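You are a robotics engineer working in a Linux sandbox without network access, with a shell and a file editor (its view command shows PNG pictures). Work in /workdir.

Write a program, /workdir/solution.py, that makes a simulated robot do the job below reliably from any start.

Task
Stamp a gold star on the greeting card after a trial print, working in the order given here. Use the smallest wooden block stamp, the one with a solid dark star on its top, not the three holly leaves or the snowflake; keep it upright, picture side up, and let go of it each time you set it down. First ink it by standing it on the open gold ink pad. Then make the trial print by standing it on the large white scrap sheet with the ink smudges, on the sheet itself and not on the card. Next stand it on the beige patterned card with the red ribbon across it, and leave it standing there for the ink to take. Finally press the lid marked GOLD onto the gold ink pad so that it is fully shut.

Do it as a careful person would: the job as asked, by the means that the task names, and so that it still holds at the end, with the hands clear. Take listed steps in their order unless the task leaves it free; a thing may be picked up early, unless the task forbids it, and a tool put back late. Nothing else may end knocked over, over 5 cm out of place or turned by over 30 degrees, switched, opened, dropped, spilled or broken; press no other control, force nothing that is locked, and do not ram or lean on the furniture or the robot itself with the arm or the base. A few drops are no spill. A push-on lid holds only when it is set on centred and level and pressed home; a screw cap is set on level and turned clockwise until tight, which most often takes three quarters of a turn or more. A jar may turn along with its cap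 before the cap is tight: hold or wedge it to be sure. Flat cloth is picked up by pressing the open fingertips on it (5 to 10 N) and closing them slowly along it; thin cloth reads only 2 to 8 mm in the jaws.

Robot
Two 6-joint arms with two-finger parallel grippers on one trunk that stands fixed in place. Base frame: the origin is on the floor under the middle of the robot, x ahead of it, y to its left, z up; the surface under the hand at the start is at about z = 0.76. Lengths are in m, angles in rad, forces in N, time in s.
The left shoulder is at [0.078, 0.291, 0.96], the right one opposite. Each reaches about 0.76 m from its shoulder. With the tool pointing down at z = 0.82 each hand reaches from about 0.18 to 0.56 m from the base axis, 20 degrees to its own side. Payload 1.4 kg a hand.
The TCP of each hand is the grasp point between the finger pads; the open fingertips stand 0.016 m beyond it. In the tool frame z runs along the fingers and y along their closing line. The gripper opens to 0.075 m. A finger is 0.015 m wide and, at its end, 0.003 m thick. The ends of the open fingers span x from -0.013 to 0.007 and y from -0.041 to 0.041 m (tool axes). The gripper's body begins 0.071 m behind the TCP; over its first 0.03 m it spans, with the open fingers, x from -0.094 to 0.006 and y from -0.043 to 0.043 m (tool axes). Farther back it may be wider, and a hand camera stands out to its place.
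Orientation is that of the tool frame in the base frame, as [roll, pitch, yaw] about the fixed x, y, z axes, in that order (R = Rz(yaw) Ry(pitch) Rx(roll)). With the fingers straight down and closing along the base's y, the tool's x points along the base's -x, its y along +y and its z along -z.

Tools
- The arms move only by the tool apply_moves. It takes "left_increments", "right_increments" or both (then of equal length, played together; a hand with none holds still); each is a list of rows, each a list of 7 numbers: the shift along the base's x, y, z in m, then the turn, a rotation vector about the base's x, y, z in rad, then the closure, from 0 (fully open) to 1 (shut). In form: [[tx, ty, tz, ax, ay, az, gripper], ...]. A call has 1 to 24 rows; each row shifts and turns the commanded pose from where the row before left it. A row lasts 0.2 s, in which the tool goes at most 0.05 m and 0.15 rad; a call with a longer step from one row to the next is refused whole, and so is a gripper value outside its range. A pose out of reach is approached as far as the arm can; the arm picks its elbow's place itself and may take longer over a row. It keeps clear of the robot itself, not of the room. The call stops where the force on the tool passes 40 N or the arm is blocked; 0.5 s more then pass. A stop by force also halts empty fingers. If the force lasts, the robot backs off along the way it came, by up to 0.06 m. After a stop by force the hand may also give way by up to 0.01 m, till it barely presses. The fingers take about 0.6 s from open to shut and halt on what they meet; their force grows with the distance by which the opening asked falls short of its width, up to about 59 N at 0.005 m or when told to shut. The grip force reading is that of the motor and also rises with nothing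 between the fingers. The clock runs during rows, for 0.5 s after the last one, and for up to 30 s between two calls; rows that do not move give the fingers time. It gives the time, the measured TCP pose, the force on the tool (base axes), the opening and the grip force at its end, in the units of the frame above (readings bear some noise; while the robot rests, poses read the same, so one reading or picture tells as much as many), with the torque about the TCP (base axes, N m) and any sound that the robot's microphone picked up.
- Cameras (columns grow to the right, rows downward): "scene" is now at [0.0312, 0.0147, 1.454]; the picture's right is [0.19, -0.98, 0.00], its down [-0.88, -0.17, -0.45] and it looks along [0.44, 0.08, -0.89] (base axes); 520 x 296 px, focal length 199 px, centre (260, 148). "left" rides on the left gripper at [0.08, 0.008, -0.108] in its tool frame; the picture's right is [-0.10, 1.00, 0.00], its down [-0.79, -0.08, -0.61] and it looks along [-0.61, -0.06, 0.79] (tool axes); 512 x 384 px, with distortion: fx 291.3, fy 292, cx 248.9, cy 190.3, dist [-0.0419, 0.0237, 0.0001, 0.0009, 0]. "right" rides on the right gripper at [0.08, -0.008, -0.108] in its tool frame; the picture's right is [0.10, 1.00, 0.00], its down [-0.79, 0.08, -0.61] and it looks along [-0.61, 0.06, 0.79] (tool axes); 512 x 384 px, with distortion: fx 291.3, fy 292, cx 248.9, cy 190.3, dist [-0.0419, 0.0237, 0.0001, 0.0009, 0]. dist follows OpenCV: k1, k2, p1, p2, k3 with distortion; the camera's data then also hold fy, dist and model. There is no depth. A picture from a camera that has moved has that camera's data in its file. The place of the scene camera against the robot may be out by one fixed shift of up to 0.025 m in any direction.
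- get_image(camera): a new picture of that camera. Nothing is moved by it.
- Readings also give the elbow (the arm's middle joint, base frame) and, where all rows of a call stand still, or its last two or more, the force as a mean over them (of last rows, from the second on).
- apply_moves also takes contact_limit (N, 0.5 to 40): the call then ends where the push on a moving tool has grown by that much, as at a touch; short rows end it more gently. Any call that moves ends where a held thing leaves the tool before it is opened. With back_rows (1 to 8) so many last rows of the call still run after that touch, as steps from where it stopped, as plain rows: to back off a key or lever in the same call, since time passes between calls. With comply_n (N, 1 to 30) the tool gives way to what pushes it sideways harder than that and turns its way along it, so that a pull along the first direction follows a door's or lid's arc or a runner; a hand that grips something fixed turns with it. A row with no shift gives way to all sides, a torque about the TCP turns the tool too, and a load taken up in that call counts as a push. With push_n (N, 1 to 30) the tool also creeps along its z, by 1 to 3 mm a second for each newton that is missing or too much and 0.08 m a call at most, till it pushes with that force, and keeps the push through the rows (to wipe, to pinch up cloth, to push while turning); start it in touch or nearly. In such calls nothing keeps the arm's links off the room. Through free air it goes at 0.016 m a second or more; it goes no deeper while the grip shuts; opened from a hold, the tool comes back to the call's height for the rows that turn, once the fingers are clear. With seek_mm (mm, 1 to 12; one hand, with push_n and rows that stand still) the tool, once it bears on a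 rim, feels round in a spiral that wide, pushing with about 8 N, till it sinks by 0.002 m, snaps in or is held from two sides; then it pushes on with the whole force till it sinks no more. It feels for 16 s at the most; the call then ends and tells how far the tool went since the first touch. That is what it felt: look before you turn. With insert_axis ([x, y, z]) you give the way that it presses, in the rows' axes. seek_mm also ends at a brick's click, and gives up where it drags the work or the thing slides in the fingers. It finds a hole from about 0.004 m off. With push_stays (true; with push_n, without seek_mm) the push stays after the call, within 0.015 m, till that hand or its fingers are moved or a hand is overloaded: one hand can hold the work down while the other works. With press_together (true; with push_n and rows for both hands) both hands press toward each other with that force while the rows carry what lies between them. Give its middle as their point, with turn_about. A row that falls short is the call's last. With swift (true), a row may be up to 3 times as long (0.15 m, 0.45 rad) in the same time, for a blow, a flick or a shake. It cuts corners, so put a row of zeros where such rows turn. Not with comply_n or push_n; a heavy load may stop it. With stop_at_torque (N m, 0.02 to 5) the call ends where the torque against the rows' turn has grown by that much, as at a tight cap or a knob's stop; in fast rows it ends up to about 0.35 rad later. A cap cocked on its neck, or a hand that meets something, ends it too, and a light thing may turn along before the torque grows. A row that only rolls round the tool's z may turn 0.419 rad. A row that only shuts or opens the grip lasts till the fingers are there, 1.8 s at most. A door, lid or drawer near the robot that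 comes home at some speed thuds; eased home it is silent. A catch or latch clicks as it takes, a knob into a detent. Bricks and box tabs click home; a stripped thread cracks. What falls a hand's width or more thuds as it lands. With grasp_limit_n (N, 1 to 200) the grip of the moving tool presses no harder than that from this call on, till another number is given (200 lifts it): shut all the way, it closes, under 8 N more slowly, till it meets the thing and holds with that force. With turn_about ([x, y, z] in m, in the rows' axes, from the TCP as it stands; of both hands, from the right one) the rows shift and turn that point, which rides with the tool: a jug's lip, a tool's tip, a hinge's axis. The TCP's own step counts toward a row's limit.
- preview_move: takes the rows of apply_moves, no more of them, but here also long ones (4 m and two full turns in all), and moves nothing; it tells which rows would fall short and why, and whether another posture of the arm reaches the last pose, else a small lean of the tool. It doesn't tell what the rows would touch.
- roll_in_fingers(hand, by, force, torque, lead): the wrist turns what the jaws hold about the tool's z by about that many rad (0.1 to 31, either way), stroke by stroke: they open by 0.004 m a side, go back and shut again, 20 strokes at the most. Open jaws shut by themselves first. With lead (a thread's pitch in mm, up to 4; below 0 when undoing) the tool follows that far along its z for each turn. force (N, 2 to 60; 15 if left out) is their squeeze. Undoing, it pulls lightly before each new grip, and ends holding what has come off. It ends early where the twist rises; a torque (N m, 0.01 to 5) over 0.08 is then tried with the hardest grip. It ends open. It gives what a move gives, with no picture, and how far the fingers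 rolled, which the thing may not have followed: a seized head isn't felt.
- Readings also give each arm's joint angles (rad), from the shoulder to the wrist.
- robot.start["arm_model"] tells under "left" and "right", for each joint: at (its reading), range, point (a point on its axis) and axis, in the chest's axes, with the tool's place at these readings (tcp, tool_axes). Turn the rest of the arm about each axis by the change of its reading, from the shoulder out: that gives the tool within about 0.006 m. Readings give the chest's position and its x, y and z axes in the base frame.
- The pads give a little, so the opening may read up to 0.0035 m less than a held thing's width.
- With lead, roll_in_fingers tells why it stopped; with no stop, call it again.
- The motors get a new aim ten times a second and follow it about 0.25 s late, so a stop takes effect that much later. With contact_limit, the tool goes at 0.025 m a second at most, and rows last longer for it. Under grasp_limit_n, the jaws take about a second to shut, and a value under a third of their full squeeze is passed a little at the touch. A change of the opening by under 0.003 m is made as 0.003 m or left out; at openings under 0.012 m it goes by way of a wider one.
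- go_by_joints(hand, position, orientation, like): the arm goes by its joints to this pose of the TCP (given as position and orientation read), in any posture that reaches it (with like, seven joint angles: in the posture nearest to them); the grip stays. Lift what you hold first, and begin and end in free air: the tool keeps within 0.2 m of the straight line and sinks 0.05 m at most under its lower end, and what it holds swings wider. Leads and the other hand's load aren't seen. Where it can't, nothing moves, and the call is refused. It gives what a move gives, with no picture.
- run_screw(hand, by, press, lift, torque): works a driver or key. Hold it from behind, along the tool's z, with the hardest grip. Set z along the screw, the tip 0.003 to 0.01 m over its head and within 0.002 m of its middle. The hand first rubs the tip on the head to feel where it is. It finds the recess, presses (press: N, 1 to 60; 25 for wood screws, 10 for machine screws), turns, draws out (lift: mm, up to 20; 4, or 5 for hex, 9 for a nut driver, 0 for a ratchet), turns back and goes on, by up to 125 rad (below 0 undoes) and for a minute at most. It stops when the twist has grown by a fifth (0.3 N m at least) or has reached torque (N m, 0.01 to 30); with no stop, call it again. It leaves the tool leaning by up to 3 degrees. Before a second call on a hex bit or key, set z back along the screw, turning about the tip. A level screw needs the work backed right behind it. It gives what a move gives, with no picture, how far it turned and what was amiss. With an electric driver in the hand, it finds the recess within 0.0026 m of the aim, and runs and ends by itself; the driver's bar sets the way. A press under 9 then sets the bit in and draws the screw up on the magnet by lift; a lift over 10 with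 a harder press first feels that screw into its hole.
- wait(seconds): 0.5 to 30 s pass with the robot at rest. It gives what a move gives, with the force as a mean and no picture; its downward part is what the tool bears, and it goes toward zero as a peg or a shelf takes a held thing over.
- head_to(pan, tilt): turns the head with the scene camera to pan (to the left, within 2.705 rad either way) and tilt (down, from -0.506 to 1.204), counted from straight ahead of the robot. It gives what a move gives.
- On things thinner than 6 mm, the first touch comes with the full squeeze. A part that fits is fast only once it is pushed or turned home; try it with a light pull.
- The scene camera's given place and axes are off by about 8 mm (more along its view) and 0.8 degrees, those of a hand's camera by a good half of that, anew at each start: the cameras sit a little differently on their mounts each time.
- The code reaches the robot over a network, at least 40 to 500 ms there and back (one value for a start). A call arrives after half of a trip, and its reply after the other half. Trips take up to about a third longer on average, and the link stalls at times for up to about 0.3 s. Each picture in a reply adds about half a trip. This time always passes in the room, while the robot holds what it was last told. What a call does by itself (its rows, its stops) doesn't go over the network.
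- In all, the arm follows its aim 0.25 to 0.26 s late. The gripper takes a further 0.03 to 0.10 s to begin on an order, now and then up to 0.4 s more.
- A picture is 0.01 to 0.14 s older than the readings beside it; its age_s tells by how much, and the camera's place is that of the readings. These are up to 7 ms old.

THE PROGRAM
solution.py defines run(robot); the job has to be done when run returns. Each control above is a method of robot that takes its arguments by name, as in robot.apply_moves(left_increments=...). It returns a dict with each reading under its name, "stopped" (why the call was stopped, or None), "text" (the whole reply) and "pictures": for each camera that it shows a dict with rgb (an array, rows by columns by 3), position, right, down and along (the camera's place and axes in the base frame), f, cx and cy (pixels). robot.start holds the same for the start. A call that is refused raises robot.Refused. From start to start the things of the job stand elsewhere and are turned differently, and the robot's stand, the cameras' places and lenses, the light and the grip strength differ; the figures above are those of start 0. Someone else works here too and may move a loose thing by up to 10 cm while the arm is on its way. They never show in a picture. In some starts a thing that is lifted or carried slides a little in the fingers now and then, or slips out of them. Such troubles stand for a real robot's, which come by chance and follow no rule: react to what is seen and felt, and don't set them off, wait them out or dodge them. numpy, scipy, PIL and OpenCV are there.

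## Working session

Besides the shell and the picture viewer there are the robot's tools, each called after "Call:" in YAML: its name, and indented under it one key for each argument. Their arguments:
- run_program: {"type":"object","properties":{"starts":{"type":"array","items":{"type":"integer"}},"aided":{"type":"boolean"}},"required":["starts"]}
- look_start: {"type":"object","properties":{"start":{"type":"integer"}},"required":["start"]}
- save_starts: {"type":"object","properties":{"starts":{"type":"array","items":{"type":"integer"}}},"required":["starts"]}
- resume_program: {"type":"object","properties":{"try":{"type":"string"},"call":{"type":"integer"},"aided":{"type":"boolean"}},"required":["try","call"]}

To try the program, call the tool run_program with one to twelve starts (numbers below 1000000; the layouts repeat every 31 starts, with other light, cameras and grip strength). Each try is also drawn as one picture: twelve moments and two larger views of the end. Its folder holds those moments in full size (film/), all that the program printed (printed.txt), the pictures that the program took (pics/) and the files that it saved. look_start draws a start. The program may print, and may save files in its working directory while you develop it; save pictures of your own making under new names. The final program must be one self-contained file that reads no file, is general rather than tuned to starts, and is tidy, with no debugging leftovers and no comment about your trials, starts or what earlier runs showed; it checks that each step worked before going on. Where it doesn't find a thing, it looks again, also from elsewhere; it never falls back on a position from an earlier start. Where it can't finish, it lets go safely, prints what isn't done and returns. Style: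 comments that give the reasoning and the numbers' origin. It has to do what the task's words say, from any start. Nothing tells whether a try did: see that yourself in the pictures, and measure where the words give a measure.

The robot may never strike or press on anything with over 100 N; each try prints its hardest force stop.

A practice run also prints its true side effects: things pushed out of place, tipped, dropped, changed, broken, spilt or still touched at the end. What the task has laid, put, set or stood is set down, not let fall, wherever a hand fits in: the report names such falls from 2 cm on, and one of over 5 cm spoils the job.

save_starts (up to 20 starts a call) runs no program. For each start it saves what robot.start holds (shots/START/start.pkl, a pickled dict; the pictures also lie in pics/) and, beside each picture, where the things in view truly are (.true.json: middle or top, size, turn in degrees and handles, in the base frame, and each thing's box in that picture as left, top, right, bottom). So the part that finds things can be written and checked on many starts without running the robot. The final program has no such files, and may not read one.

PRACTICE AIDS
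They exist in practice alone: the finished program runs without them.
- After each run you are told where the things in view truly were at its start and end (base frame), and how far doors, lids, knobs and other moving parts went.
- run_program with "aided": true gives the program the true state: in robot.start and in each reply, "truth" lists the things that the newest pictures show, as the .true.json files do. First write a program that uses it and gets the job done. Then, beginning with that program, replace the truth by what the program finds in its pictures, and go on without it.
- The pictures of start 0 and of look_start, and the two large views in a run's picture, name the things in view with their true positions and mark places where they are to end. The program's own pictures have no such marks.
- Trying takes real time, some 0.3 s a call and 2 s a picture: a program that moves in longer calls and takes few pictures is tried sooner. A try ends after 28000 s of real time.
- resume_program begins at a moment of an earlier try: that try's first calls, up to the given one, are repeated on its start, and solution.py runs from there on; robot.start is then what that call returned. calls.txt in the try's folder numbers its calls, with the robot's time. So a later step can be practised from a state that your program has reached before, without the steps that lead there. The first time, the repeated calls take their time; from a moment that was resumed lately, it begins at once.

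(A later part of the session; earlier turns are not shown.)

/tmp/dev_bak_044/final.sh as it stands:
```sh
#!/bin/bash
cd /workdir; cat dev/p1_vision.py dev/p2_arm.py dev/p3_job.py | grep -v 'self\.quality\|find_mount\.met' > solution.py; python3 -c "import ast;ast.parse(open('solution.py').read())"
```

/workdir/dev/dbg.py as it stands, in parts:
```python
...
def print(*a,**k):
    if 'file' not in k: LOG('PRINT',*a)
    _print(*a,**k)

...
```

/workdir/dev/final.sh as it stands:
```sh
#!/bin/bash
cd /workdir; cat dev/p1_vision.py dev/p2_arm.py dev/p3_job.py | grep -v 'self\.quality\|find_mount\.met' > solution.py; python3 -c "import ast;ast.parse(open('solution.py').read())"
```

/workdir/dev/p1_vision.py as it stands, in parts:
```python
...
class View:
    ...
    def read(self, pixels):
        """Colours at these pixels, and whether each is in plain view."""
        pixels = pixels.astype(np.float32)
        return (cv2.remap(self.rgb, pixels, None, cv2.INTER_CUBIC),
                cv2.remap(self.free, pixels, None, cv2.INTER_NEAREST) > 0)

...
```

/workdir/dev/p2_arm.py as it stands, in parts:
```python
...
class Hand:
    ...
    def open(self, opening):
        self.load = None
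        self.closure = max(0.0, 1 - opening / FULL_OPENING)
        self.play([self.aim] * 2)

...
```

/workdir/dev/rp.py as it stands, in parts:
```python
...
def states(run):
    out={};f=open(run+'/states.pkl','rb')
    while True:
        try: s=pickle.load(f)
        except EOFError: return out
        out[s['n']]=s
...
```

```bash
cd /workdir && grep -n -B12 -A6 "PRINT Beg" runs/046_start161/log.txt | cut -c1-230; echo ......; sed -n '/DONE lay_lid/,/FINAL/p' runs/046_start170/log.txt | cut -c1-200 | head -60
```

```text
2-DONE recover
3- #9 r tips [ 340.8 -121.2  192.3] h33 sag [-0.1 -2.2] d-4.1 MISS Lid [422.8 -75.2 0.0 y92.1 t0.0] q[1.0, 1.0, 0.72, 0.67] Pad [558.2 -81.4 -11.5 y172.4 t2.9] q[0.91, 0.65, 0.55, 0.66, 0.95, 1.0, 0.9] Card None q[0.27, 0.59] Stam
4- #10 r tips [ 340.8 -121.2  192.2] h33 sag [-0.  -2.3] d-4.0 OK Pad [556.0 -83.1 -9.6 y172.6 t3.0] q[0.9, 0.64, 0.55, 0.65, 0.95, 1.0, 0.9] 
5- #12 r tips [ 520.  -173.8  112.2] h15 sag [ 1.7 -2.4] d-5.9 MISS Card None q[0.26, 0.87] 
6- #13 r tips [ 520.  -173.8  112.5] h15 sag [ 1.6 -2.4] d-6.2 OK Stamp [514.8 -170.0 -0.2 y-36.2 t0.2] q[0.99, 0.63] 
7-PLAN the star stamp -> the gold ink pad: right lean 0.42 take 54 set 24 fwd 0.000
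8- #15 r tips [543.9 -82.7 110.1] h24 sag [ 1.1 -2.7] d-5.4 MISS Card None q[0.26, 0.97] 
9- #16 r tips [544.  -82.7 109.9] h24 sag [ 1.1 -2.7] d-5.3 OK Pad [547.6 -86.9 0.0 y172.4 t0.0] q[0.98, 0.73, 0.58, 0.64, 0.93, 1.0, 0.87] 
10- #18 r tips [ 512.1 -169.5  108.1] h16 sag [ 1.3 -2.6] d-5.8 MISS Card None q[0.28, 0.51] 
11- #19 r tips [ 512.1 -169.6  108.7] h16 sag [ 1.2 -2.4] d-6.4 OK Stamp [515.6 -170.4 -0.0 y-36.1 t0.0] q[0.99, 0.62] 
12-PLAN the star stamp -> the gold ink pad: right lean 0.42 take 54 set 24 fwd 0.000
13- #23 r tips [ 519.2 -169.3   63.8] h54 sag [ 1.3 -2.2] d-5.0 MISS Stamp [515.6 -170.4 -0.0 y-36.1 t0.0] q[0.6] 
14:PRINT Beginning again: the star stamp is no longer where it was.
15-DONE recover
16- #26 r tips [544.9 -84.9 112.9] h24 sag [ 1.1 -2.5] d-5.8 MISS Card None q[0.19, 0.73] 
17- #27 r tips [544.9 -84.9 112.7] h24 sag [ 1.1 -2.5] d-5.6 OK Pad [547.5 -86.5 0.0 y172.3 t0.0] q[0.98, 0.73, 0.57, 0.64, 0.93, 1.0, 0.87] 
18- #29 r tips [ 514.3 -169.   106.5] h16 sag [ 1.4 -2.5] d-5.8 MISS Card None q[0.35, 0.58] 
19- #30 r tips [ 514.2 -169.   106.7] h16 sag [ 1.4 -2.5] d-6.0 MISS Stamp [515.6 -170.4 -0.0 y-36.1 t0.0] q[0.63] 
20- #32 r tips [ 513.8 -171.3  182. ] h16 sag [ 1.2 -1.5] d-10.3 MISS Card None q[0.16, 0.64] 
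......
DONE lay_lid
 #163 r tips [550.2 -64.4  16.2] h-6 sag [0.3 3.1] d4.4 OK Lid [559.0 -65.6 12.1 y-6.3 t2.1] q[0.99, 0.91, 0.62, 0.66] 
        TRUE lid-pad [0. 0.] dyaw -1 tilt 0 z [0.769, 0.781] pad [0.558, -0.077] -2.0
 #165 r tips [549.2 -63.5  17.7] h-6 sag [0.3 3.1] d4.4 OK Lid [558.9 -65.2 12.8 y-6.3 t2.0] q[1.0, 0.91, 0.62, 0.67] 
        TRUE lid-pad [0. 0.] dyaw -1 tilt 0 z [0.769, 0.781] pad [0.558, -0.077] -2.0
  closed in 0.009 off [-0.1  0.7 -1.2]
   #168 t=287.9 {'grasp_limit_n': 10} [545.  -60.5 789.8] [-5.0, -4.5, 1.0] 0.0679 []
DONE pinch_lid
SLOPE -0.023 side -0.027
 #171 r tips [547.8 -64.4  12.9] h-6 sag [0.3 3.1] d4.4 OK Lid [560.3 -63.5 13.5 y-6.6 t2.2] q[0.99, 0.86, 0.6, 0.66] 
        TRUE lid-pad [0. 0.] dyaw 0 tilt 0 z [0.769, 0.781] pad [0.559, -0.074] -3.0
 #173 r tips [551.5 -60.4  18.8] h-7 sag [0.3 3.1] d4.4 OK Lid [560.1 -62.2 13.8 y-6.6 t2.2] q[0.99, 0.91, 0.62, 0.67] 
        TRUE lid-pad [0. 0.] dyaw 0 tilt 0 z [0.769, 0.781] pad [0.559, -0.074] -3.0
  closed in 0.000 off [-1.3 -0.6  0.2]
   #174 t=293.7 {'grasp_limit_n': 10} [546.3 -59.  798.6] [5.2, 3.6, -0.3] 0.0676 []
DONE slide_lid
SLID
 #179 r tips [557.8 -59.8  56.8] h-6 sag [0.3 3.1] d4.4 OK Lid [568.2 -59.2 15.9 y-7.0 t2.1] q[1.0, 1.0, 0.72, 0.66] 
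        TRUE lid-pad [4.9 1.5] dyaw 0 tilt 4 z [0.767, 0.787] pad [0.561, -0.072] -4.0
   #180 t=304.8 {'grasp_limit_n': 25} [554.9 -59.  843.3] [-0.8, -1.1, -1.5] 0.0 []
 #182 r tips [570.1 -47.8  72. ] h26 sag [0.3 3.1] d4.4 OK Lid [566.9 -58.5 13.5 y-7.1 t2.8] q[1.0, 0.96, 0.75, 0.69] 
        TRUE lid-pad [ 4.9 -1.3] dyaw 0 tilt 4 z [0.767, 0.787] pad [0.561, -0.072] -4.0
  closed in 0.040 off [-1.6 -1.3 -4.4]
 #184 r tips [567.2 -49.2  41.4] h25 sag [0.3 3.1] d4.4 OK Lid [566.4 -59.2 14.1 y-7.1 t2.7] q[1.0, 0.88, 0.75, 0.68] 
        TRUE lid-pad [ 4.9 -1.2] dyaw 0 tilt 4 z [0.767, 0.787] pad [0.561, -0.072] -4.0
  closed in 0.018 off [ 0.8 -0.6  4.8]
  sunk to 31.7 of 31.2
DONE press_lid
FINAL TRUE lid-pad [ 4.1 -3. ] dyaw 0 tilt 3 z [0.767, 0.783] pad [0.56, -0.077] -4.0
```

```bash
cd /workdir && sed -n '20,34p' runs/046_start161/log.txt | cut -c1-200; python3 - <<'EOF'
exec(open('dev/rp.py').read())
last=None
for n,st in states('runs/046_start161').items():
    c=st['truth']['star stamp']['centre']
    if c!=last and n<60: print(n,c)
    last=c
EOF
```

```text
 #32 r tips [ 513.8 -171.3  182. ] h16 sag [ 1.2 -1.5] d-10.3 MISS Card None q[0.16, 0.64] 
 #33 r tips [ 513.7 -171.4  183.5] h16 sag [ 1.1 -0.9] d-11.9 MISS Stamp [515.6 -170.4 -0.0 y-36.1 t0.0] q[0.72, 0.06] 
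 #35 r tips [ 516.4 -171.6  146.1] h67 sag [ 1.  -1.4] d-5.9 MISS Card None q[0.14, 0.85] 
 #36 r tips [ 516.5 -171.5  145.3] h67 sag [ 1.  -1.6] d-5.1 MISS Stamp [515.6 -170.4 -0.0 y-36.1 t0.0] q[0.78, 0.13] 
 #39 r tips [ 516.2 -167.2  152. ] h-35 sag [ 1.9 -1.7] d-5.2 MISS Card None q[0.45, 0.74] 
 #40 r tips [ 516.2 -167.1  151.3] h-35 sag [ 2.4 -1.6] d-4.5 MISS Stamp [515.6 -170.4 -0.0 y-36.1 t0.0] q[0.0] 
 #42 r tips [ 340.9 -120.6  189.2] h32 sag [ 1.5 -1.8] d-3.0 MISS Card None q[0.14, 0.47] 
 #43 r tips [ 341.  -120.7  189.2] h32 sag [ 0.9 -2.1] d-3.0 OK Stamp [428.3 -207.2 -0.0 y-55.2 t0.0] q[0.99, 0.63] 
PLAN the star stamp -> the gold ink pad: right lean 0.42 take 35 set 24 fwd 0.000
 #47 r tips [ 428.2 -206.8   61.2] h35 sag [ 0.9 -2.1] d-3.0 OK Stamp [421.9 -206.1 -0.2 y-56.1 t0.0] q[0.96, 0.54] 
  closed in 0.050 off [-6.3  0.7 -0.2]
 #49 r tips [ 421.6 -207.5   33.9] h34 sag [ 0.9 -2.1] d-3.0 OK Stamp [420.5 -206.4 -0.1 y-55.8 t0.0] q[0.9, 0.43] 
  closed in 0.022 off [-1.1  1.1 -0.8]
  closed in 0.000 off [ 0.6 -0.  -0.8]
   #51 t=109.9 {'grasp_limit_n': 25} [ 414.4 -208.3  782. ] [-2.4, -1.1, 1.0] 0.0313 []
9 [0.512, -0.169, 0.772]
23 [0.422, -0.203, 0.772]
52 [0.422, -0.202, 0.772]
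55 [0.538, -0.08, 0.812]
57 [0.548, -0.079, 0.808]
59 [0.547, -0.08, 0.802]
```

```bash
cd /workdir && dev/final.sh && cp solution.py dev/final_v2.py && diff dev/final_v1.py solution.py; awk 'length>120' solution.py | wc -l; grep -n -i "quality\|truth\|debug\|open(\|start [0-9]\|run [0-9]\|trial\b" solution.py; python3 -m pyflakes solution.py 2>&1 | head; wc -l solution.py; sed -n '/def fit(self, view, pose, prior, expected):/,/return best/p' solution.py | head -24
```

```text
423a424,425
>         """The band through its middle has to be truly red, since the stamping platform bears a grey
>         one. On the ribbon red leads green by 0.1 (in glare) to 0.4 of their sum."""
425,426c427,433
<         score = likeness(rgb @ self.colour, self.drawing(points))
<         return score > (0.4 if sure else 0.6)
---
>         ribbon = self.drawing(points) > 0
>         if min(ribbon.sum(), (~ribbon).sum()) < 50:
>             return False
>         redness = (rgb @ self.colour) / (rgb @ (RED + GREEN)).clip(1)
>         lead = np.median(redness[ribbon]) - np.median(redness[~ribbon])
>         score = likeness(rgb @ self.colour, ribbon.astype(float))
>         return lead > 0.05 and score > (0.4 if sure else 0.6)
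525c532
<         not to be paper, and the share of its surroundings that is seen to be paper."""
---
>         not to be paper, and the share of its surroundings that is seen to be the sheet."""
537a545,547
>         # Labels and sticker sheets are white too, but none of them is larger than a lid's 65 cm2.
>         pieces = cv2.connectedComponents(np.uint8(paper), connectivity=4)[1]
>         sheet = paper & (np.bincount(pieces.ravel())[pieces] * self.cell ** 2 > 0.008)
539c549
<         return points, room * self.cell, cv2.blur(paper.astype(np.float32), (size, size))
---
>         return points, room * self.cell, cv2.blur(sheet.astype(np.float32), (size, size))
0
1:"""Ink the star stamp, make a trial print, stamp the card and shut the gold ink pad.
777:    def open(self, opening):
1021:        """Choose the place for the trial print that both arms reach best; on the way there, keep
1167:        grip.hand.open(thing.grip_opening)
1201:        hand.open(hand.load.grip_opening)
1260:            hand.open(max(hand.opening + 0.008, 0.02))
1316:        hand.open(FULL_OPENING)
1336:        hand.open(FULL_OPENING)
1350:            hand.open(FULL_OPENING)
1412:        self.hand.open(FULL_OPENING)
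1437:             ("make the trial print", job.stand_stamp, job.blank),
python3.13: No module named pyflakes
1451 solution.py
    def fit(self, view, pose, prior, expected):
        """The pose that the picture gives near this one, or None if it isn't this thing. A narrow
        search comes first, since a wide one may catch on a neighbour's edge. Less is asked of a
        thing that is `expected` there, and it is sought up to 15 mm round: so far the readings
        drift over a longer move."""
        wide = (14, 9, 6, 4, 2.5, 2)
        starts = [(pose, (5, 3, 2, 2)), (pose, wide)]
        if expected:
            starts += [(pose @ shift(*0.009 * toward(angle)), wide) for angle in np.arange(6) * np.pi / 3]
        best, best_met = None, 0.7 if expected else 0.78
        for start, reaches in starts:
            fitted, met, seen = fit_edges(view, start, self.edges, prior, reaches)
            if met > best_met + 0.08 * (best is not None) and seen > (0.18 if expected else 0.55):
                if self.shows(view, fitted, sure=expected and met > 0.9):
                    best, best_met = fitted, met
            if best_met > 0.85:
                break
        return best
    def fit(self, view, pose, prior, expected):
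        """The star is too fine for edges, so its picture is matched as a whole, coarse to fine."""
        for blur in (0.002, 0.001, 0.0003):
            pose, score = self.match(view, pose, prior, blur)
        if score < 0.65:
            return None
```

Call:
run_program:
  starts: [210,211,212,213,214,215,216,217,218,219]

```text
start 210: the program ran to its end; ended at 361 s after 175 calls; force stops 0; side effects: none; picture: runs/047_start210/film.png
truly, at the start (base frame, m): star stamp middle [0.583, -0.17, 0.772], turned -70.0 degrees; gold ink pad middle [0.506, -0.07, 0.768], turned 92.0 degrees; scrap card sheet middle [0.454, 0.146, 0.76], turned 88.0 degrees; acetate card front middle [0.455, 0.181, 0.761], turned 43.0 degrees; brown ink pad lid middle [0.4, -0.415, 0.773], turned 178.0 degrees; brown ink pad middle [0.4, -0.415, 0.768], turned 178.0 degrees; embossing machine crank middle [0.575, -0.456, 0.906], turned to 0.0 degrees (shut 0.0, open 360.0); gold ink pad lid middle [0.42, -0.07, 0.766], turned 90.0 degrees; red ink pad lid middle [0.385, -0.32, 0.773], turned 92.0 degrees; red ink pad middle [0.385, -0.32, 0.768], turned 92.0 degrees; embossing machine roller middle [0.575, -0.595, 0.824], turned to 0.0 degrees (shut 0.0, open 360.0); embossing machine middle [0.575, -0.595, 0.849], turned 90.0 degrees; navy eraser block middle [0.407, 0.37, 0.77], turned 76.0 degrees; white foam tape roll middle [0.436, 0.381, 0.782], turned 77.0 degrees; gold border sticker middle [0.597, 0.184, 0.761], turned 108.0 degrees; gem sticker sheet middle [0.615, 0.188, 0.76], turned 108.0 degrees
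truly, at the end (base frame, m): star stamp middle [0.457, 0.182, 0.773], turned -21.0 degrees; gold ink pad middle [0.502, -0.072, 0.768], turned 93.0 degrees; scrap card sheet middle [0.455, 0.147, 0.76], turned 88.0 degrees; acetate card front middle [0.455, 0.182, 0.761], turned 43.0 degrees; red ink pad lid middle [0.385, -0.32, 0.773], turned 92.0 degrees; red ink pad middle [0.385, -0.32, 0.768], turned 92.0 degrees; brown ink pad lid middle [0.4, -0.415, 0.773], turned 178.0 degrees; brown ink pad middle [0.4, -0.415, 0.768], turned 178.0 degrees; navy eraser block middle [0.407, 0.37, 0.77], turned 76.0 degrees; white foam tape roll middle [0.436, 0.381, 0.782], turned 77.0 degrees; seal press lever middle [0.448, 0.605, 0.83], turned to 24.0 degrees (shut 24.0, open 0.0); embossing machine crank middle [0.575, -0.456, 0.906], turned to 0.0 degrees (shut 0.0, open 360.0); clear plastic tray middle [0.48, 0.387, 0.775], turned 76.0 degrees; seal press middle [0.452, 0.605, 0.777], turned 90.0 degrees; black foam stamping mat middle [0.495, 0.385, 0.77], turned 77.0 degrees; gold ink pad lid middle [0.502, -0.072, 0.773], turned 92.0 degrees
truly, parts that move: embossing machine crank turns from 0 (shut) to 360 (open) degrees: 0 at the start, 0 to 0 on the way, 0 at the end; embossing machine roller turns from 0 (shut) to 360 (open) degrees: 0 at the start, 0 to 0 on the way, 0 at the end; seal press lever turns from 24 (shut) to 0 (open) degrees: 24 at the start, 24 to 24 on the way, 24 at the end; stamping platform lid turns from 0 (shut) to 115 (open) degrees: -0.2 at the start, -0.2 to -0.2 on the way, -0.2 at the end
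Done: the stamp stands on the card and the ink pad is shut.

start 211: the program ran to its end; ended at 355 s after 168 calls; force stops 0; side effects: none; picture: runs/047_start211/film.png
truly, at the start (base frame, m): star stamp middle [0.432, -0.172, 0.772], turned -57.0 degrees; gold ink pad middle [0.48, -0.07, 0.768], turned 90.0 degrees; scrap card sheet middle [0.404, 0.146, 0.76], turned 88.0 degrees; acetate card front middle [0.405, 0.181, 0.761], turned 43.0 degrees; brown ink pad lid middle [0.35, -0.415, 0.773], turned 178.0 degrees; brown ink pad middle [0.35, -0.415, 0.768], turned 178.0 degrees; navy eraser block middle [0.357, 0.37, 0.77], turned 76.0 degrees; white foam tape roll middle [0.386, 0.381, 0.782], turned 77.0 degrees; red ink pad lid middle [0.335, -0.32, 0.773], turned 92.0 degrees; embossing machine crank middle [0.525, -0.456, 0.906], turned to 0.0 degrees (shut 0.0, open 360.0); red ink pad middle [0.335, -0.32, 0.768], turned 92.0 degrees; grey sanding block middle [0.469, 0.37, 0.78], turned 78.0 degrees; clear plastic tray middle [0.43, 0.387, 0.775], turned 76.0 degrees; gold border sticker middle [0.547, 0.184, 0.761], turned 108.0 degrees; black foam stamping mat middle [0.445, 0.385, 0.77], turned 77.0 degrees; pearl sticker sheet middle [0.551, 0.257, 0.76], turned 80.0 degrees
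truly, at the end (base frame, m): star stamp middle [0.405, 0.183, 0.773], turned -23.0 degrees; gold ink pad middle [0.475, -0.072, 0.768], turned 90.0 degrees; scrap card sheet middle [0.405, 0.147, 0.76], turned 88.0 degrees; acetate card front middle [0.405, 0.182, 0.761], turned 43.0 degrees; red ink pad lid middle [0.335, -0.32, 0.773], turned 92.0 degrees; red ink pad middle [0.335, -0.32, 0.768], turned 92.0 degrees; brown ink pad lid middle [0.35, -0.415, 0.773], turned 178.0 degrees; brown ink pad middle [0.35, -0.415, 0.768], turned 178.0 degrees; navy eraser block middle [0.357, 0.37, 0.77], turned 76.0 degrees; white foam tape roll middle [0.386, 0.381, 0.782], turned 77.0 degrees; seal press lever middle [0.398, 0.605, 0.83], turned to 24.0 degrees (shut 24.0, open 0.0); embossing machine crank middle [0.525, -0.456, 0.906], turned to 0.0 degrees (shut 0.0, open 360.0); clear plastic tray middle [0.43, 0.387, 0.775], turned 76.0 degrees; seal press middle [0.402, 0.605, 0.777], turned 90.0 degrees; black foam stamping mat middle [0.445, 0.385, 0.77], turned 77.0 degrees; grey sanding block middle [0.469, 0.37, 0.78], turned 78.0 degrees
truly, parts that move: embossing machine crank turns from 0 (shut) to 360 (open) degrees: 0 at the start, 0 to 0 on the way, 0 at the end; seal press lever turns from 24 (shut) to 0 (open) degrees: 24 at the start, 24 to 24 on the way, 24 at the end; stamping platform lid turns from 0 (shut) to 115 (open) degrees: -0.2 at the start, -0.2 to -0.2 on the way, -0.2 at the end; tag punch lever turns from 24 (shut) to 0 (open) degrees: 24 at the start, 24 to 24 on the way, 24 at the end; embossing machine roller turns from 0 (shut) to 360 (open) degrees: 0 at the start, 0 to 0 on the way, 0 at the end
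Done: the stamp stands on the card and the ink pad is shut.

start 212: the program ran to its end; ended at 361 s after 165 calls; force stops 0; side effects: none; picture: runs/047_start212/film.png
truly, at the start (base frame, m): star stamp middle [0.461, -0.168, 0.772], turned 169.0 degrees; gold ink pad middle [0.494, -0.072, 0.768], turned 47.0 degrees; scrap card sheet middle [0.404, 0.146, 0.76], turned 88.0 degrees; acetate card front middle [0.405, 0.181, 0.761], turned 43.0 degrees; brown ink pad lid middle [0.35, -0.415, 0.773], turned 178.0 degrees; brown ink pad middle [0.35, -0.415, 0.768], turned 178.0 degrees; red ink pad lid middle [0.335, -0.32, 0.773], turned 92.0 degrees; red ink pad middle [0.335, -0.32, 0.768], turned 92.0 degrees; gold border sticker middle [0.547, 0.184, 0.761], turned 108.0 degrees; embossing machine crank middle [0.525, -0.456, 0.906], turned to 0.0 degrees (shut 0.0, open 360.0); gold ink pad lid middle [0.37, -0.07, 0.766], turned 90.0 degrees; gem sticker sheet middle [0.565, 0.188, 0.76], turned 108.0 degrees; pearl sticker sheet middle [0.551, 0.257, 0.76], turned 80.0 degrees; navy eraser block middle [0.357, 0.37, 0.77], turned 76.0 degrees; white foam tape roll middle [0.386, 0.381, 0.782], turned 77.0 degrees; grey sanding block middle [0.469, 0.37, 0.78], turned 78.0 degrees
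truly, at the end (base frame, m): star stamp middle [0.405, 0.182, 0.773], turned -111.0 degrees; gold ink pad middle [0.493, -0.072, 0.768], turned 47.0 degrees; scrap card sheet middle [0.404, 0.146, 0.76], turned 88.0 degrees; acetate card front middle [0.405, 0.181, 0.761], turned 43.0 degrees; red ink pad lid middle [0.335, -0.32, 0.773], turned 92.0 degrees; red ink pad middle [0.335, -0.32, 0.768], turned 92.0 degrees; brown ink pad lid middle [0.35, -0.415, 0.773], turned 178.0 degrees; brown ink pad middle [0.35, -0.415, 0.768], turned 178.0 degrees; navy eraser block middle [0.357, 0.37, 0.77], turned 76.0 degrees; white foam tape roll middle [0.386, 0.381, 0.782], turned 77.0 degrees; seal press lever middle [0.398, 0.605, 0.83], turned to 24.0 degrees (shut 24.0, open 0.0); embossing machine crank middle [0.525, -0.456, 0.906], turned to 0.0 degrees (shut 0.0, open 360.0); seal press middle [0.402, 0.605, 0.777], turned 90.0 degrees; clear plastic tray middle [0.43, 0.387, 0.775], turned 76.0 degrees; black foam stamping mat middle [0.445, 0.385, 0.77], turned 77.0 degrees; grey sanding block middle [0.469, 0.37, 0.78], turned 78.0 degrees
truly, parts that move: embossing machine crank turns from 0 (shut) to 360 (open) degrees: 0 at the start, 0 to 0 on the way, 0 at the end; seal press lever turns from 24 (shut) to 0 (open) degrees: 24 at the start, 24 to 24 on the way, 24 at the end; stamping platform lid turns from 0 (shut) to 115 (open) degrees: -0.2 at the start, -0.2 to -0.2 on the way, -0.2 at the end; tag punch lever turns from 24 (shut) to 0 (open) degrees: 24 at the start, 24 to 24 on the way, 24 at the end
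Done: the stamp stands on the card and the ink pad is shut.

start 213: the program ran to its end; ended at 287 s after 157 calls; force stops 0; side effects: none; picture: runs/047_start213/film.png
truly, at the start (base frame, m): star stamp middle [0.548, -0.125, 0.772], turned -39.0 degrees; gold ink pad middle [0.477, -0.036, 0.768], turned -12.0 degrees; scrap card sheet middle [0.404, 0.196, 0.76], turned 88.0 degrees; acetate card front middle [0.405, 0.231, 0.761], turned 43.0 degrees; embossing machine crank middle [0.525, -0.406, 0.906], turned to 0.0 degrees (shut 0.0, open 360.0); brown ink pad lid middle [0.35, -0.365, 0.773], turned 178.0 degrees; embossing machine roller middle [0.525, -0.545, 0.824], turned to 0.0 degrees (shut 0.0, open 360.0); brown ink pad middle [0.35, -0.365, 0.768], turned 178.0 degrees; embossing machine middle [0.525, -0.545, 0.849], turned 90.0 degrees; red ink pad lid middle [0.335, -0.27, 0.773], turned 92.0 degrees; red ink pad middle [0.335, -0.27, 0.768], turned 92.0 degrees; gold ink pad lid middle [0.37, -0.02, 0.766], turned 90.0 degrees; embossing machine bed middle [0.65, -0.545, 0.797], slid to 0.0 (shut 0.0, open 0.235); embossing folder middle [0.655, -0.542, 0.805], turned to -0.0 degrees (shut 0.0, open 115.0); navy eraser block middle [0.357, 0.42, 0.77], turned 76.0 degrees; stamping platform lid middle [0.57, -0.24, 0.78], turned to -0.2 degrees (shut 0.0, open 115.0)
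truly, at the end (base frame, m): star stamp middle [0.403, 0.232, 0.773], turned -10.0 degrees; gold ink pad middle [0.478, -0.041, 0.768], turned -12.0 degrees; scrap card sheet middle [0.404, 0.196, 0.76], turned 88.0 degrees; acetate card front middle [0.405, 0.231, 0.761], turned 43.0 degrees; red ink pad lid middle [0.335, -0.27, 0.773], turned 92.0 degrees; red ink pad middle [0.335, -0.27, 0.768], turned 92.0 degrees; brown ink pad lid middle [0.35, -0.365, 0.773], turned 178.0 degrees; brown ink pad middle [0.35, -0.365, 0.768], turned 178.0 degrees; navy eraser block middle [0.357, 0.42, 0.77], turned 76.0 degrees; white foam tape roll middle [0.386, 0.431, 0.782], turned 77.0 degrees; embossing machine crank middle [0.525, -0.406, 0.906], turned to 0.0 degrees (shut 0.0, open 360.0); seal press lever middle [0.398, 0.655, 0.83], turned to 24.0 degrees (shut 24.0, open 0.0); clear plastic tray middle [0.43, 0.437, 0.775], turned 76.0 degrees; black foam stamping mat middle [0.445, 0.435, 0.77], turned 77.0 degrees; grey sanding block middle [0.469, 0.42, 0.78], turned 78.0 degrees; seal press middle [0.402, 0.655, 0.777], turned 90.0 degrees
truly, parts that move: embossing machine crank turns from 0 (shut) to 360 (open) degrees: 0 at the start, 0 to 0 on the way, 0 at the end; embossing machine roller turns from 0 (shut) to 360 (open) degrees: 0 at the start, 0 to 0 on the way, 0 at the end; embossing machine bed slides from 0 (shut) to 235 (open) mm: 0 at the start, 0 to 0 on the way, 0 at the end; embossing folder turns from 0 (shut) to 115 (open) degrees: -0 at the start, -0 to -0 on the way, -0 at the end; stamping platform lid turns from 0 (shut) to 115 (open) degrees: -0.2 at the start, -0.2 to -0.2 on the way, -0.2 at the end; seal press lever turns from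 24 (shut) to 0 (open) degrees: 24 at the start, 24 to 24 on the way, 24 at the end
Done: the stamp stands on the card and the ink pad is shut.

start 214: the program ran to its end; ended at 363 s after 173 calls; force stops 0; side effects: none; picture: runs/047_start214/film.png
truly, at the start (base frame, m): star stamp middle [0.499, -0.176, 0.772], turned -1.0 degrees; gold ink pad middle [0.501, -0.081, 0.768], turned 28.0 degrees; scrap card sheet middle [0.404, 0.146, 0.76], turned 88.0 degrees; acetate card front middle [0.405, 0.181, 0.761], turned 43.0 degrees; brown ink pad lid middle [0.35, -0.415, 0.773], turned 178.0 degrees; brown ink pad middle [0.35, -0.415, 0.768], turned 178.0 degrees; gold ink pad lid middle [0.37, -0.07, 0.766], turned 90.0 degrees; red ink pad lid middle [0.335, -0.32, 0.773], turned 92.0 degrees; red ink pad middle [0.335, -0.32, 0.768], turned 92.0 degrees; embossing machine crank middle [0.525, -0.456, 0.906], turned to 0.0 degrees (shut 0.0, open 360.0); gold border sticker middle [0.547, 0.184, 0.761], turned 108.0 degrees; navy eraser block middle [0.357, 0.37, 0.77], turned 76.0 degrees; gem sticker sheet middle [0.565, 0.188, 0.76], turned 108.0 degrees; white foam tape roll middle [0.386, 0.381, 0.782], turned 77.0 degrees; holly stamp middle [0.59, 0.03, 0.772], turned 90.0 degrees; pearl sticker sheet middle [0.551, 0.257, 0.76], turned 80.0 degrees
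truly, at the end (base frame, m): star stamp middle [0.407, 0.183, 0.773], turned 73.0 degrees; gold ink pad middle [0.495, -0.082, 0.768], turned 28.0 degrees; scrap card sheet middle [0.406, 0.149, 0.76], turned 88.0 degrees; acetate card front middle [0.406, 0.183, 0.761], turned 43.0 degrees; red ink pad lid middle [0.335, -0.32, 0.773], turned 92.0 degrees; red ink pad middle [0.335, -0.32, 0.768], turned 92.0 degrees; brown ink pad lid middle [0.35, -0.415, 0.773], turned 178.0 degrees; brown ink pad middle [0.35, -0.415, 0.768], turned 178.0 degrees; navy eraser block middle [0.357, 0.37, 0.77], turned 76.0 degrees; white foam tape roll middle [0.386, 0.381, 0.782], turned 77.0 degrees; seal press lever middle [0.398, 0.605, 0.83], turned to 24.0 degrees (shut 24.0, open 0.0); embossing machine crank middle [0.525, -0.456, 0.906], turned to 0.0 degrees (shut 0.0, open 360.0); clear plastic tray middle [0.43, 0.387, 0.775], turned 76.0 degrees; seal press middle [0.402, 0.605, 0.777], turned 90.0 degrees; black foam stamping mat middle [0.445, 0.385, 0.77], turned 77.0 degrees; grey sanding block middle [0.469, 0.37, 0.78], turned 78.0 degrees
truly, parts that move: embossing machine crank turns from 0 (shut) to 360 (open) degrees: 0 at the start, 0 to 0 on the way, 0 at the end; stamping platform lid turns from 0 (shut) to 115 (open) degrees: -0.2 at the start, -0.2 to -0.2 on the way, -0.2 at the end; seal press lever turns from 24 (shut) to 0 (open) degrees: 24 at the start, 24 to 24 on the way, 24 at the end; tag punch lever turns from 24 (shut) to 0 (open) degrees: 24 at the start, 24 to 24 on the way, 24 at the end
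Done: the stamp stands on the card and the ink pad is shut.

start 215: the program ran to its end; ended at 323 s after 169 calls; force stops 0; side effects: none; picture: runs/047_start215/film.png
truly, at the start (base frame, m): star stamp middle [0.438, -0.177, 0.772], turned -155.0 degrees; gold ink pad middle [0.481, -0.079, 0.768], turned -69.0 degrees; scrap card sheet middle [0.404, 0.146, 0.76], turned 88.0 degrees; acetate card front middle [0.405, 0.181, 0.761], turned 43.0 degrees; brown ink pad lid middle [0.35, -0.415, 0.773], turned 178.0 degrees; brown ink pad middle [0.35, -0.415, 0.768], turned 178.0 degrees; red ink pad lid middle [0.335, -0.32, 0.773], turned 92.0 degrees; red ink pad middle [0.335, -0.32, 0.768], turned 92.0 degrees; gold ink pad lid middle [0.37, -0.07, 0.766], turned 90.0 degrees; embossing machine crank middle [0.525, -0.456, 0.906], turned to 0.0 degrees (shut 0.0, open 360.0); gold border sticker middle [0.547, 0.184, 0.761], turned 108.0 degrees; navy eraser block middle [0.357, 0.37, 0.77], turned 76.0 degrees; gem sticker sheet middle [0.565, 0.188, 0.76], turned 108.0 degrees; white foam tape roll middle [0.386, 0.381, 0.782], turned 77.0 degrees; embossing machine roller middle [0.525, -0.595, 0.824], turned to 0.0 degrees (shut 0.0, open 360.0); embossing machine middle [0.525, -0.595, 0.849], turned 90.0 degrees
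truly, at the end (base frame, m): star stamp middle [0.403, 0.183, 0.773], turned -108.0 degrees; gold ink pad middle [0.477, -0.08, 0.768], turned -69.0 degrees; scrap card sheet middle [0.404, 0.146, 0.76], turned 88.0 degrees; acetate card front middle [0.405, 0.181, 0.761], turned 43.0 degrees; red ink pad lid middle [0.335, -0.32, 0.773], turned 92.0 degrees; red ink pad middle [0.335, -0.32, 0.768], turned 92.0 degrees; brown ink pad lid middle [0.35, -0.415, 0.773], turned 178.0 degrees; brown ink pad middle [0.35, -0.415, 0.768], turned 178.0 degrees; navy eraser block middle [0.357, 0.37, 0.77], turned 76.0 degrees; white foam tape roll middle [0.386, 0.381, 0.782], turned 77.0 degrees; seal press lever middle [0.398, 0.605, 0.83], turned to 24.0 degrees (shut 24.0, open 0.0); embossing machine crank middle [0.525, -0.456, 0.906], turned to 0.0 degrees (shut 0.0, open 360.0); clear plastic tray middle [0.43, 0.387, 0.775], turned 76.0 degrees; seal press middle [0.402, 0.605, 0.777], turned 90.0 degrees; black foam stamping mat middle [0.445, 0.385, 0.77], turned 77.0 degrees; grey sanding block middle [0.469, 0.37, 0.78], turned 78.0 degrees
truly, parts that move: embossing machine crank turns from 0 (shut) to 360 (open) degrees: 0 at the start, 0 to 0 on the way, 0 at the end; embossing machine roller turns from 0 (shut) to 360 (open) degrees: 0 at the start, 0 to 0 on the way, 0 at the end; seal press lever turns from 24 (shut) to 0 (open) degrees: 24 at the start, 24 to 24 on the way, 24 at the end; stamping platform lid turns from 0 (shut) to 115 (open) degrees: -0.2 at the start, -0.2 to -0.2 on the way, -0.2 at the end; tag punch lever turns from 24 (shut) to 0 (open) degrees: 24 at the start, 24 to 24 on the way, 24 at the end
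Done: the stamp stands on the card and the ink pad is shut.

start 216: the program ran to its end; ended at 340 s after 174 calls; force stops 0; side effects: none; picture: runs/047_start216/film.png
truly, at the start (base frame, m): star stamp middle [0.5, -0.183, 0.772], turned -157.0 degrees; gold ink pad middle [0.483, -0.097, 0.768], turned -14.0 degrees; scrap card sheet middle [0.404, 0.096, 0.76], turned 88.0 degrees; acetate card front middle [0.405, 0.131, 0.761], turned 43.0 degrees; gold ink pad lid middle [0.37, -0.12, 0.766], turned 90.0 degrees; red ink pad lid middle [0.335, -0.37, 0.773], turned 92.0 degrees; red ink pad middle [0.335, -0.37, 0.768], turned 92.0 degrees; stamping platform lid middle [0.57, -0.34, 0.78], turned to -0.2 degrees (shut 0.0, open 115.0); greeting cling stamp middle [0.575, -0.34, 0.775], turned 90.0 degrees; stamping platform middle [0.57, -0.34, 0.772], turned 90.0 degrees; snowflake stamp middle [0.615, -0.2, 0.772], turned 102.0 degrees; navy eraser block middle [0.357, 0.32, 0.77], turned 76.0 degrees; brown ink pad lid middle [0.35, -0.465, 0.773], turned 178.0 degrees; gold border sticker middle [0.547, 0.134, 0.761], turned 108.0 degrees; white foam tape roll middle [0.386, 0.331, 0.782], turned 77.0 degrees; brown ink pad middle [0.35, -0.465, 0.768], turned 178.0 degrees
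truly, at the end (base frame, m): star stamp middle [0.407, 0.131, 0.773], turned -111.0 degrees; gold ink pad middle [0.479, -0.105, 0.768], turned -14.0 degrees; scrap card sheet middle [0.404, 0.096, 0.76], turned 88.0 degrees; acetate card front middle [0.405, 0.131, 0.761], turned 43.0 degrees; red ink pad lid middle [0.335, -0.37, 0.773], turned 92.0 degrees; red ink pad middle [0.335, -0.37, 0.768], turned 92.0 degrees; seal press lever middle [0.398, 0.555, 0.83], turned to 24.0 degrees (shut 24.0, open 0.0); brown ink pad lid middle [0.35, -0.465, 0.773], turned 178.0 degrees; brown ink pad middle [0.35, -0.465, 0.768], turned 178.0 degrees; navy eraser block middle [0.357, 0.32, 0.77], turned 76.0 degrees; white foam tape roll middle [0.386, 0.331, 0.782], turned 77.0 degrees; seal press middle [0.402, 0.555, 0.777], turned 90.0 degrees; tag punch lever middle [0.402, 0.675, 0.835], turned to 24.0 degrees (shut 24.0, open 0.0); clear plastic tray middle [0.43, 0.337, 0.775], turned 76.0 degrees; gold ink pad lid middle [0.479, -0.105, 0.773], turned -13.0 degrees; black foam stamping mat middle [0.445, 0.335, 0.77], turned 77.0 degrees
truly, parts that move: stamping platform lid turns from 0 (shut) to 115 (open) degrees: -0.2 at the start, -0.2 to -0.2 on the way, -0.2 at the end; seal press lever turns from 24 (shut) to 0 (open) degrees: 24 at the start, 24 to 24 on the way, 24 at the end; embossing machine crank turns from 0 (shut) to 360 (open) degrees: 0 at the start, 0 to 0 on the way, 0 at the end; tag punch lever turns from 24 (shut) to 0 (open) degrees: 24 at the start, 24 to 24 on the way, 24 at the end
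Done: the stamp stands on the card and the ink pad is shut.

start 217: the program ran to its end; ended at 292 s after 172 calls; force stops 0; side effects: none; picture: runs/047_start217/film.png
truly, at the start (base frame, m): star stamp middle [0.544, -0.174, 0.772], turned -86.0 degrees; gold ink pad middle [0.462, -0.063, 0.768], turned 97.0 degrees; scrap card sheet middle [0.404, 0.146, 0.76], turned 88.0 degrees; acetate card front middle [0.405, 0.181, 0.761], turned 43.0 degrees; brown ink pad lid middle [0.35, -0.415, 0.773], turned 178.0 degrees; brown ink pad middle [0.35, -0.415, 0.768], turned 178.0 degrees; embossing machine crank middle [0.525, -0.456, 0.906], turned to 0.0 degrees (shut 0.0, open 360.0); embossing machine roller middle [0.525, -0.595, 0.824], turned to 0.0 degrees (shut 0.0, open 360.0); embossing machine middle [0.525, -0.595, 0.849], turned 90.0 degrees; red ink pad lid middle [0.335, -0.32, 0.773], turned 92.0 degrees; red ink pad middle [0.335, -0.32, 0.768], turned 92.0 degrees; gold ink pad lid middle [0.37, -0.07, 0.766], turned 90.0 degrees; navy eraser block middle [0.357, 0.37, 0.77], turned 76.0 degrees; white foam tape roll middle [0.386, 0.381, 0.782], turned 77.0 degrees; embossing machine bed middle [0.65, -0.595, 0.797], slid to 0.0 (shut 0.0, open 0.235); embossing folder middle [0.655, -0.592, 0.805], turned to -0.0 degrees (shut 0.0, open 115.0)
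truly, at the end (base frame, m): star stamp middle [0.408, 0.182, 0.773], turned -21.0 degrees; gold ink pad middle [0.459, -0.065, 0.768], turned 98.0 degrees; scrap card sheet middle [0.404, 0.146, 0.76], turned 88.0 degrees; acetate card front middle [0.405, 0.182, 0.761], turned 43.0 degrees; red ink pad lid middle [0.335, -0.32, 0.773], turned 92.0 degrees; red ink pad middle [0.335, -0.32, 0.768], turned 92.0 degrees; brown ink pad lid middle [0.35, -0.415, 0.773], turned 178.0 degrees; brown ink pad middle [0.35, -0.415, 0.768], turned 178.0 degrees; navy eraser block middle [0.357, 0.37, 0.77], turned 76.0 degrees; white foam tape roll middle [0.386, 0.381, 0.782], turned 77.0 degrees; seal press lever middle [0.398, 0.605, 0.83], turned to 24.0 degrees (shut 24.0, open 0.0); embossing machine crank middle [0.525, -0.456, 0.906], turned to 0.0 degrees (shut 0.0, open 360.0); clear plastic tray middle [0.43, 0.387, 0.775], turned 76.0 degrees; seal press middle [0.402, 0.605, 0.777], turned 90.0 degrees; black foam stamping mat middle [0.445, 0.385, 0.77], turned 77.0 degrees; grey sanding block middle [0.469, 0.37, 0.78], turned 78.0 degrees
truly, parts that move: embossing machine crank turns from 0 (shut) to 360 (open) degrees: 0 at the start, 0 to 0 on the way, 0 at the end; embossing machine roller turns from 0 (shut) to 360 (open) degrees: 0 at the start, 0 to 0 on the way, 0 at the end; embossing machine bed slides from 0 (shut) to 235 (open) mm: 0 at the start, 0 to 0 on the way, 0 at the end; embossing folder turns from 0 (shut) to 115 (open) degrees: -0 at the start, -0 to -0 on the way, -0 at the end; stamping platform lid turns from 0 (shut) to 115 (open) degrees: -0.2 at the start, -0.2 to -0.2 on the way, -0.2 at the end; seal press lever turns from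 24 (shut) to 0 (open) degrees: 24 at the start, 24 to 24 on the way, 24 at the end; tag punch lever turns from 24 (shut) to 0 (open) degrees: 24 at the start, 24 to 24 on the way, 24 at the end
Done: the stamp stands on the card and the ink pad is shut.

start 218: the program ran to its end; ended at 313 s after 167 calls; force stops 0; side effects: none; picture: runs/047_start218/film.png
truly, at the start (base frame, m): star stamp middle [0.374, -0.236, 0.772], turned -67.0 degrees; gold ink pad middle [0.496, -0.112, 0.768], turned 23.0 degrees; scrap card sheet middle [0.404, 0.096, 0.76], turned 88.0 degrees; acetate card front middle [0.405, 0.131, 0.761], turned 43.0 degrees; gold ink pad lid middle [0.37, -0.12, 0.766], turned 90.0 degrees; red ink pad lid middle [0.335, -0.37, 0.773], turned 92.0 degrees; red ink pad middle [0.335, -0.37, 0.768], turned 92.0 degrees; navy eraser block middle [0.357, 0.32, 0.77], turned 76.0 degrees; stamping platform lid middle [0.57, -0.34, 0.78], turned to -0.2 degrees (shut 0.0, open 115.0); white foam tape roll middle [0.386, 0.331, 0.782], turned 77.0 degrees; gold border sticker middle [0.547, 0.134, 0.761], turned 108.0 degrees; snowflake stamp middle [0.615, -0.2, 0.772], turned 102.0 degrees; greeting cling stamp middle [0.575, -0.34, 0.775], turned 90.0 degrees; stamping platform middle [0.57, -0.34, 0.772], turned 90.0 degrees; square stamp block middle [0.61, -0.115, 0.766], turned 81.0 degrees; gem sticker sheet middle [0.565, 0.138, 0.76], turned 108.0 degrees
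truly, at the end (base frame, m): star stamp middle [0.406, 0.135, 0.773], turned -28.0 degrees; gold ink pad middle [0.496, -0.11, 0.768], turned 23.0 degrees; scrap card sheet middle [0.405, 0.098, 0.76], turned 88.0 degrees; acetate card front middle [0.406, 0.132, 0.761], turned 43.0 degrees; red ink pad lid middle [0.335, -0.37, 0.773], turned 92.0 degrees; red ink pad middle [0.335, -0.37, 0.768], turned 92.0 degrees; seal press lever middle [0.398, 0.555, 0.83], turned to 24.0 degrees (shut 24.0, open 0.0); brown ink pad lid middle [0.35, -0.465, 0.773], turned 178.0 degrees; brown ink pad middle [0.35, -0.465, 0.768], turned 178.0 degrees; navy eraser block middle [0.357, 0.32, 0.77], turned 76.0 degrees; white foam tape roll middle [0.386, 0.331, 0.782], turned 77.0 degrees; seal press middle [0.402, 0.555, 0.777], turned 90.0 degrees; tag punch lever middle [0.402, 0.675, 0.835], turned to 24.0 degrees (shut 24.0, open 0.0); embossing machine crank middle [0.525, -0.506, 0.906], turned to 0.0 degrees (shut 0.0, open 360.0); clear plastic tray middle [0.43, 0.337, 0.775], turned 76.0 degrees; black foam stamping mat middle [0.445, 0.335, 0.77], turned 77.0 degrees
truly, parts that move: stamping platform lid turns from 0 (shut) to 115 (open) degrees: -0.2 at the start, -0.2 to -0.2 on the way, -0.2 at the end; embossing machine crank turns from 0 (shut) to 360 (open) degrees: 0 at the start, 0 to 0 on the way, 0 at the end; seal press lever turns from 24 (shut) to 0 (open) degrees: 24 at the start, 24 to 24 on the way, 24 at the end; tag punch lever turns from 24 (shut) to 0 (open) degrees: 24 at the start, 24 to 24 on the way, 24 at the end
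Done: the stamp stands on the card and the ink pad is shut.

start 219: the program ran to its end; ended at 309 s after 176 calls; force stops 0; side effects: none; picture: runs/047_start219/film.png
truly, at the start (base frame, m): star stamp middle [0.437, -0.154, 0.772], turned -39.0 degrees; gold ink pad middle [0.552, -0.104, 0.768], turned 63.0 degrees; scrap card sheet middle [0.454, 0.146, 0.76], turned 88.0 degrees; acetate card front middle [0.455, 0.181, 0.761], turned 43.0 degrees; brown ink pad lid middle [0.4, -0.415, 0.773], turned 178.0 degrees; brown ink pad middle [0.4, -0.415, 0.768], turned 178.0 degrees; embossing machine crank middle [0.575, -0.456, 0.906], turned to 0.0 degrees (shut 0.0, open 360.0); red ink pad lid middle [0.385, -0.32, 0.773], turned 92.0 degrees; red ink pad middle [0.385, -0.32, 0.768], turned 92.0 degrees; embossing machine roller middle [0.575, -0.595, 0.824], turned to 0.0 degrees (shut 0.0, open 360.0); embossing machine middle [0.575, -0.595, 0.849], turned 90.0 degrees; gold ink pad lid middle [0.42, -0.07, 0.766], turned 90.0 degrees; navy eraser block middle [0.407, 0.37, 0.77], turned 76.0 degrees; white foam tape roll middle [0.436, 0.381, 0.782], turned 77.0 degrees; gold border sticker middle [0.597, 0.184, 0.761], turned 108.0 degrees; clear plastic tray middle [0.48, 0.387, 0.775], turned 76.0 degrees
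truly, at the end (base frame, m): star stamp middle [0.456, 0.181, 0.773], turned -22.0 degrees; gold ink pad middle [0.552, -0.103, 0.768], turned 63.0 degrees; scrap card sheet middle [0.455, 0.147, 0.76], turned 88.0 degrees; acetate card front middle [0.456, 0.182, 0.761], turned 43.0 degrees; red ink pad lid middle [0.385, -0.32, 0.773], turned 92.0 degrees; red ink pad middle [0.385, -0.32, 0.768], turned 92.0 degrees; brown ink pad lid middle [0.4, -0.415, 0.773], turned 178.0 degrees; brown ink pad middle [0.4, -0.415, 0.768], turned 178.0 degrees; seal press lever middle [0.448, 0.605, 0.83], turned to 24.0 degrees (shut 24.0, open 0.0); white foam tape roll middle [0.436, 0.381, 0.782], turned 77.0 degrees; embossing machine crank middle [0.575, -0.456, 0.906], turned to 0.0 degrees (shut 0.0, open 360.0); seal press middle [0.452, 0.605, 0.777], turned 90.0 degrees; clear plastic tray middle [0.48, 0.387, 0.775], turned 76.0 degrees; black foam stamping mat middle [0.495, 0.385, 0.77], turned 77.0 degrees; tag punch lever middle [0.452, 0.725, 0.835], turned to 24.0 degrees (shut 24.0, open 0.0); gold ink pad lid middle [0.552, -0.103, 0.773], turned 63.0 degrees
truly, parts that move: embossing machine crank turns from 0 (shut) to 360 (open) degrees: 0 at the start, 0 to 0 on the way, 0 at the end; embossing machine roller turns from 0 (shut) to 360 (open) degrees: 0 at the start, 0 to 0 on the way, 0 at the end; seal press lever turns from 24 (shut) to 0 (open) degrees: 24 at the start, 24 to 24 on the way, 24 at the end; stamping platform lid turns from 0 (shut) to 115 (open) degrees: -0.2 at the start, -0.2 to -0.2 on the way, -0.2 at the end; tag punch lever turns from 24 (shut) to 0 (open) degrees: 24 at the start, 24 to 24 on the way, 24 at the end
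Done: the stamp stands on the card and the ink pad is shut.
```

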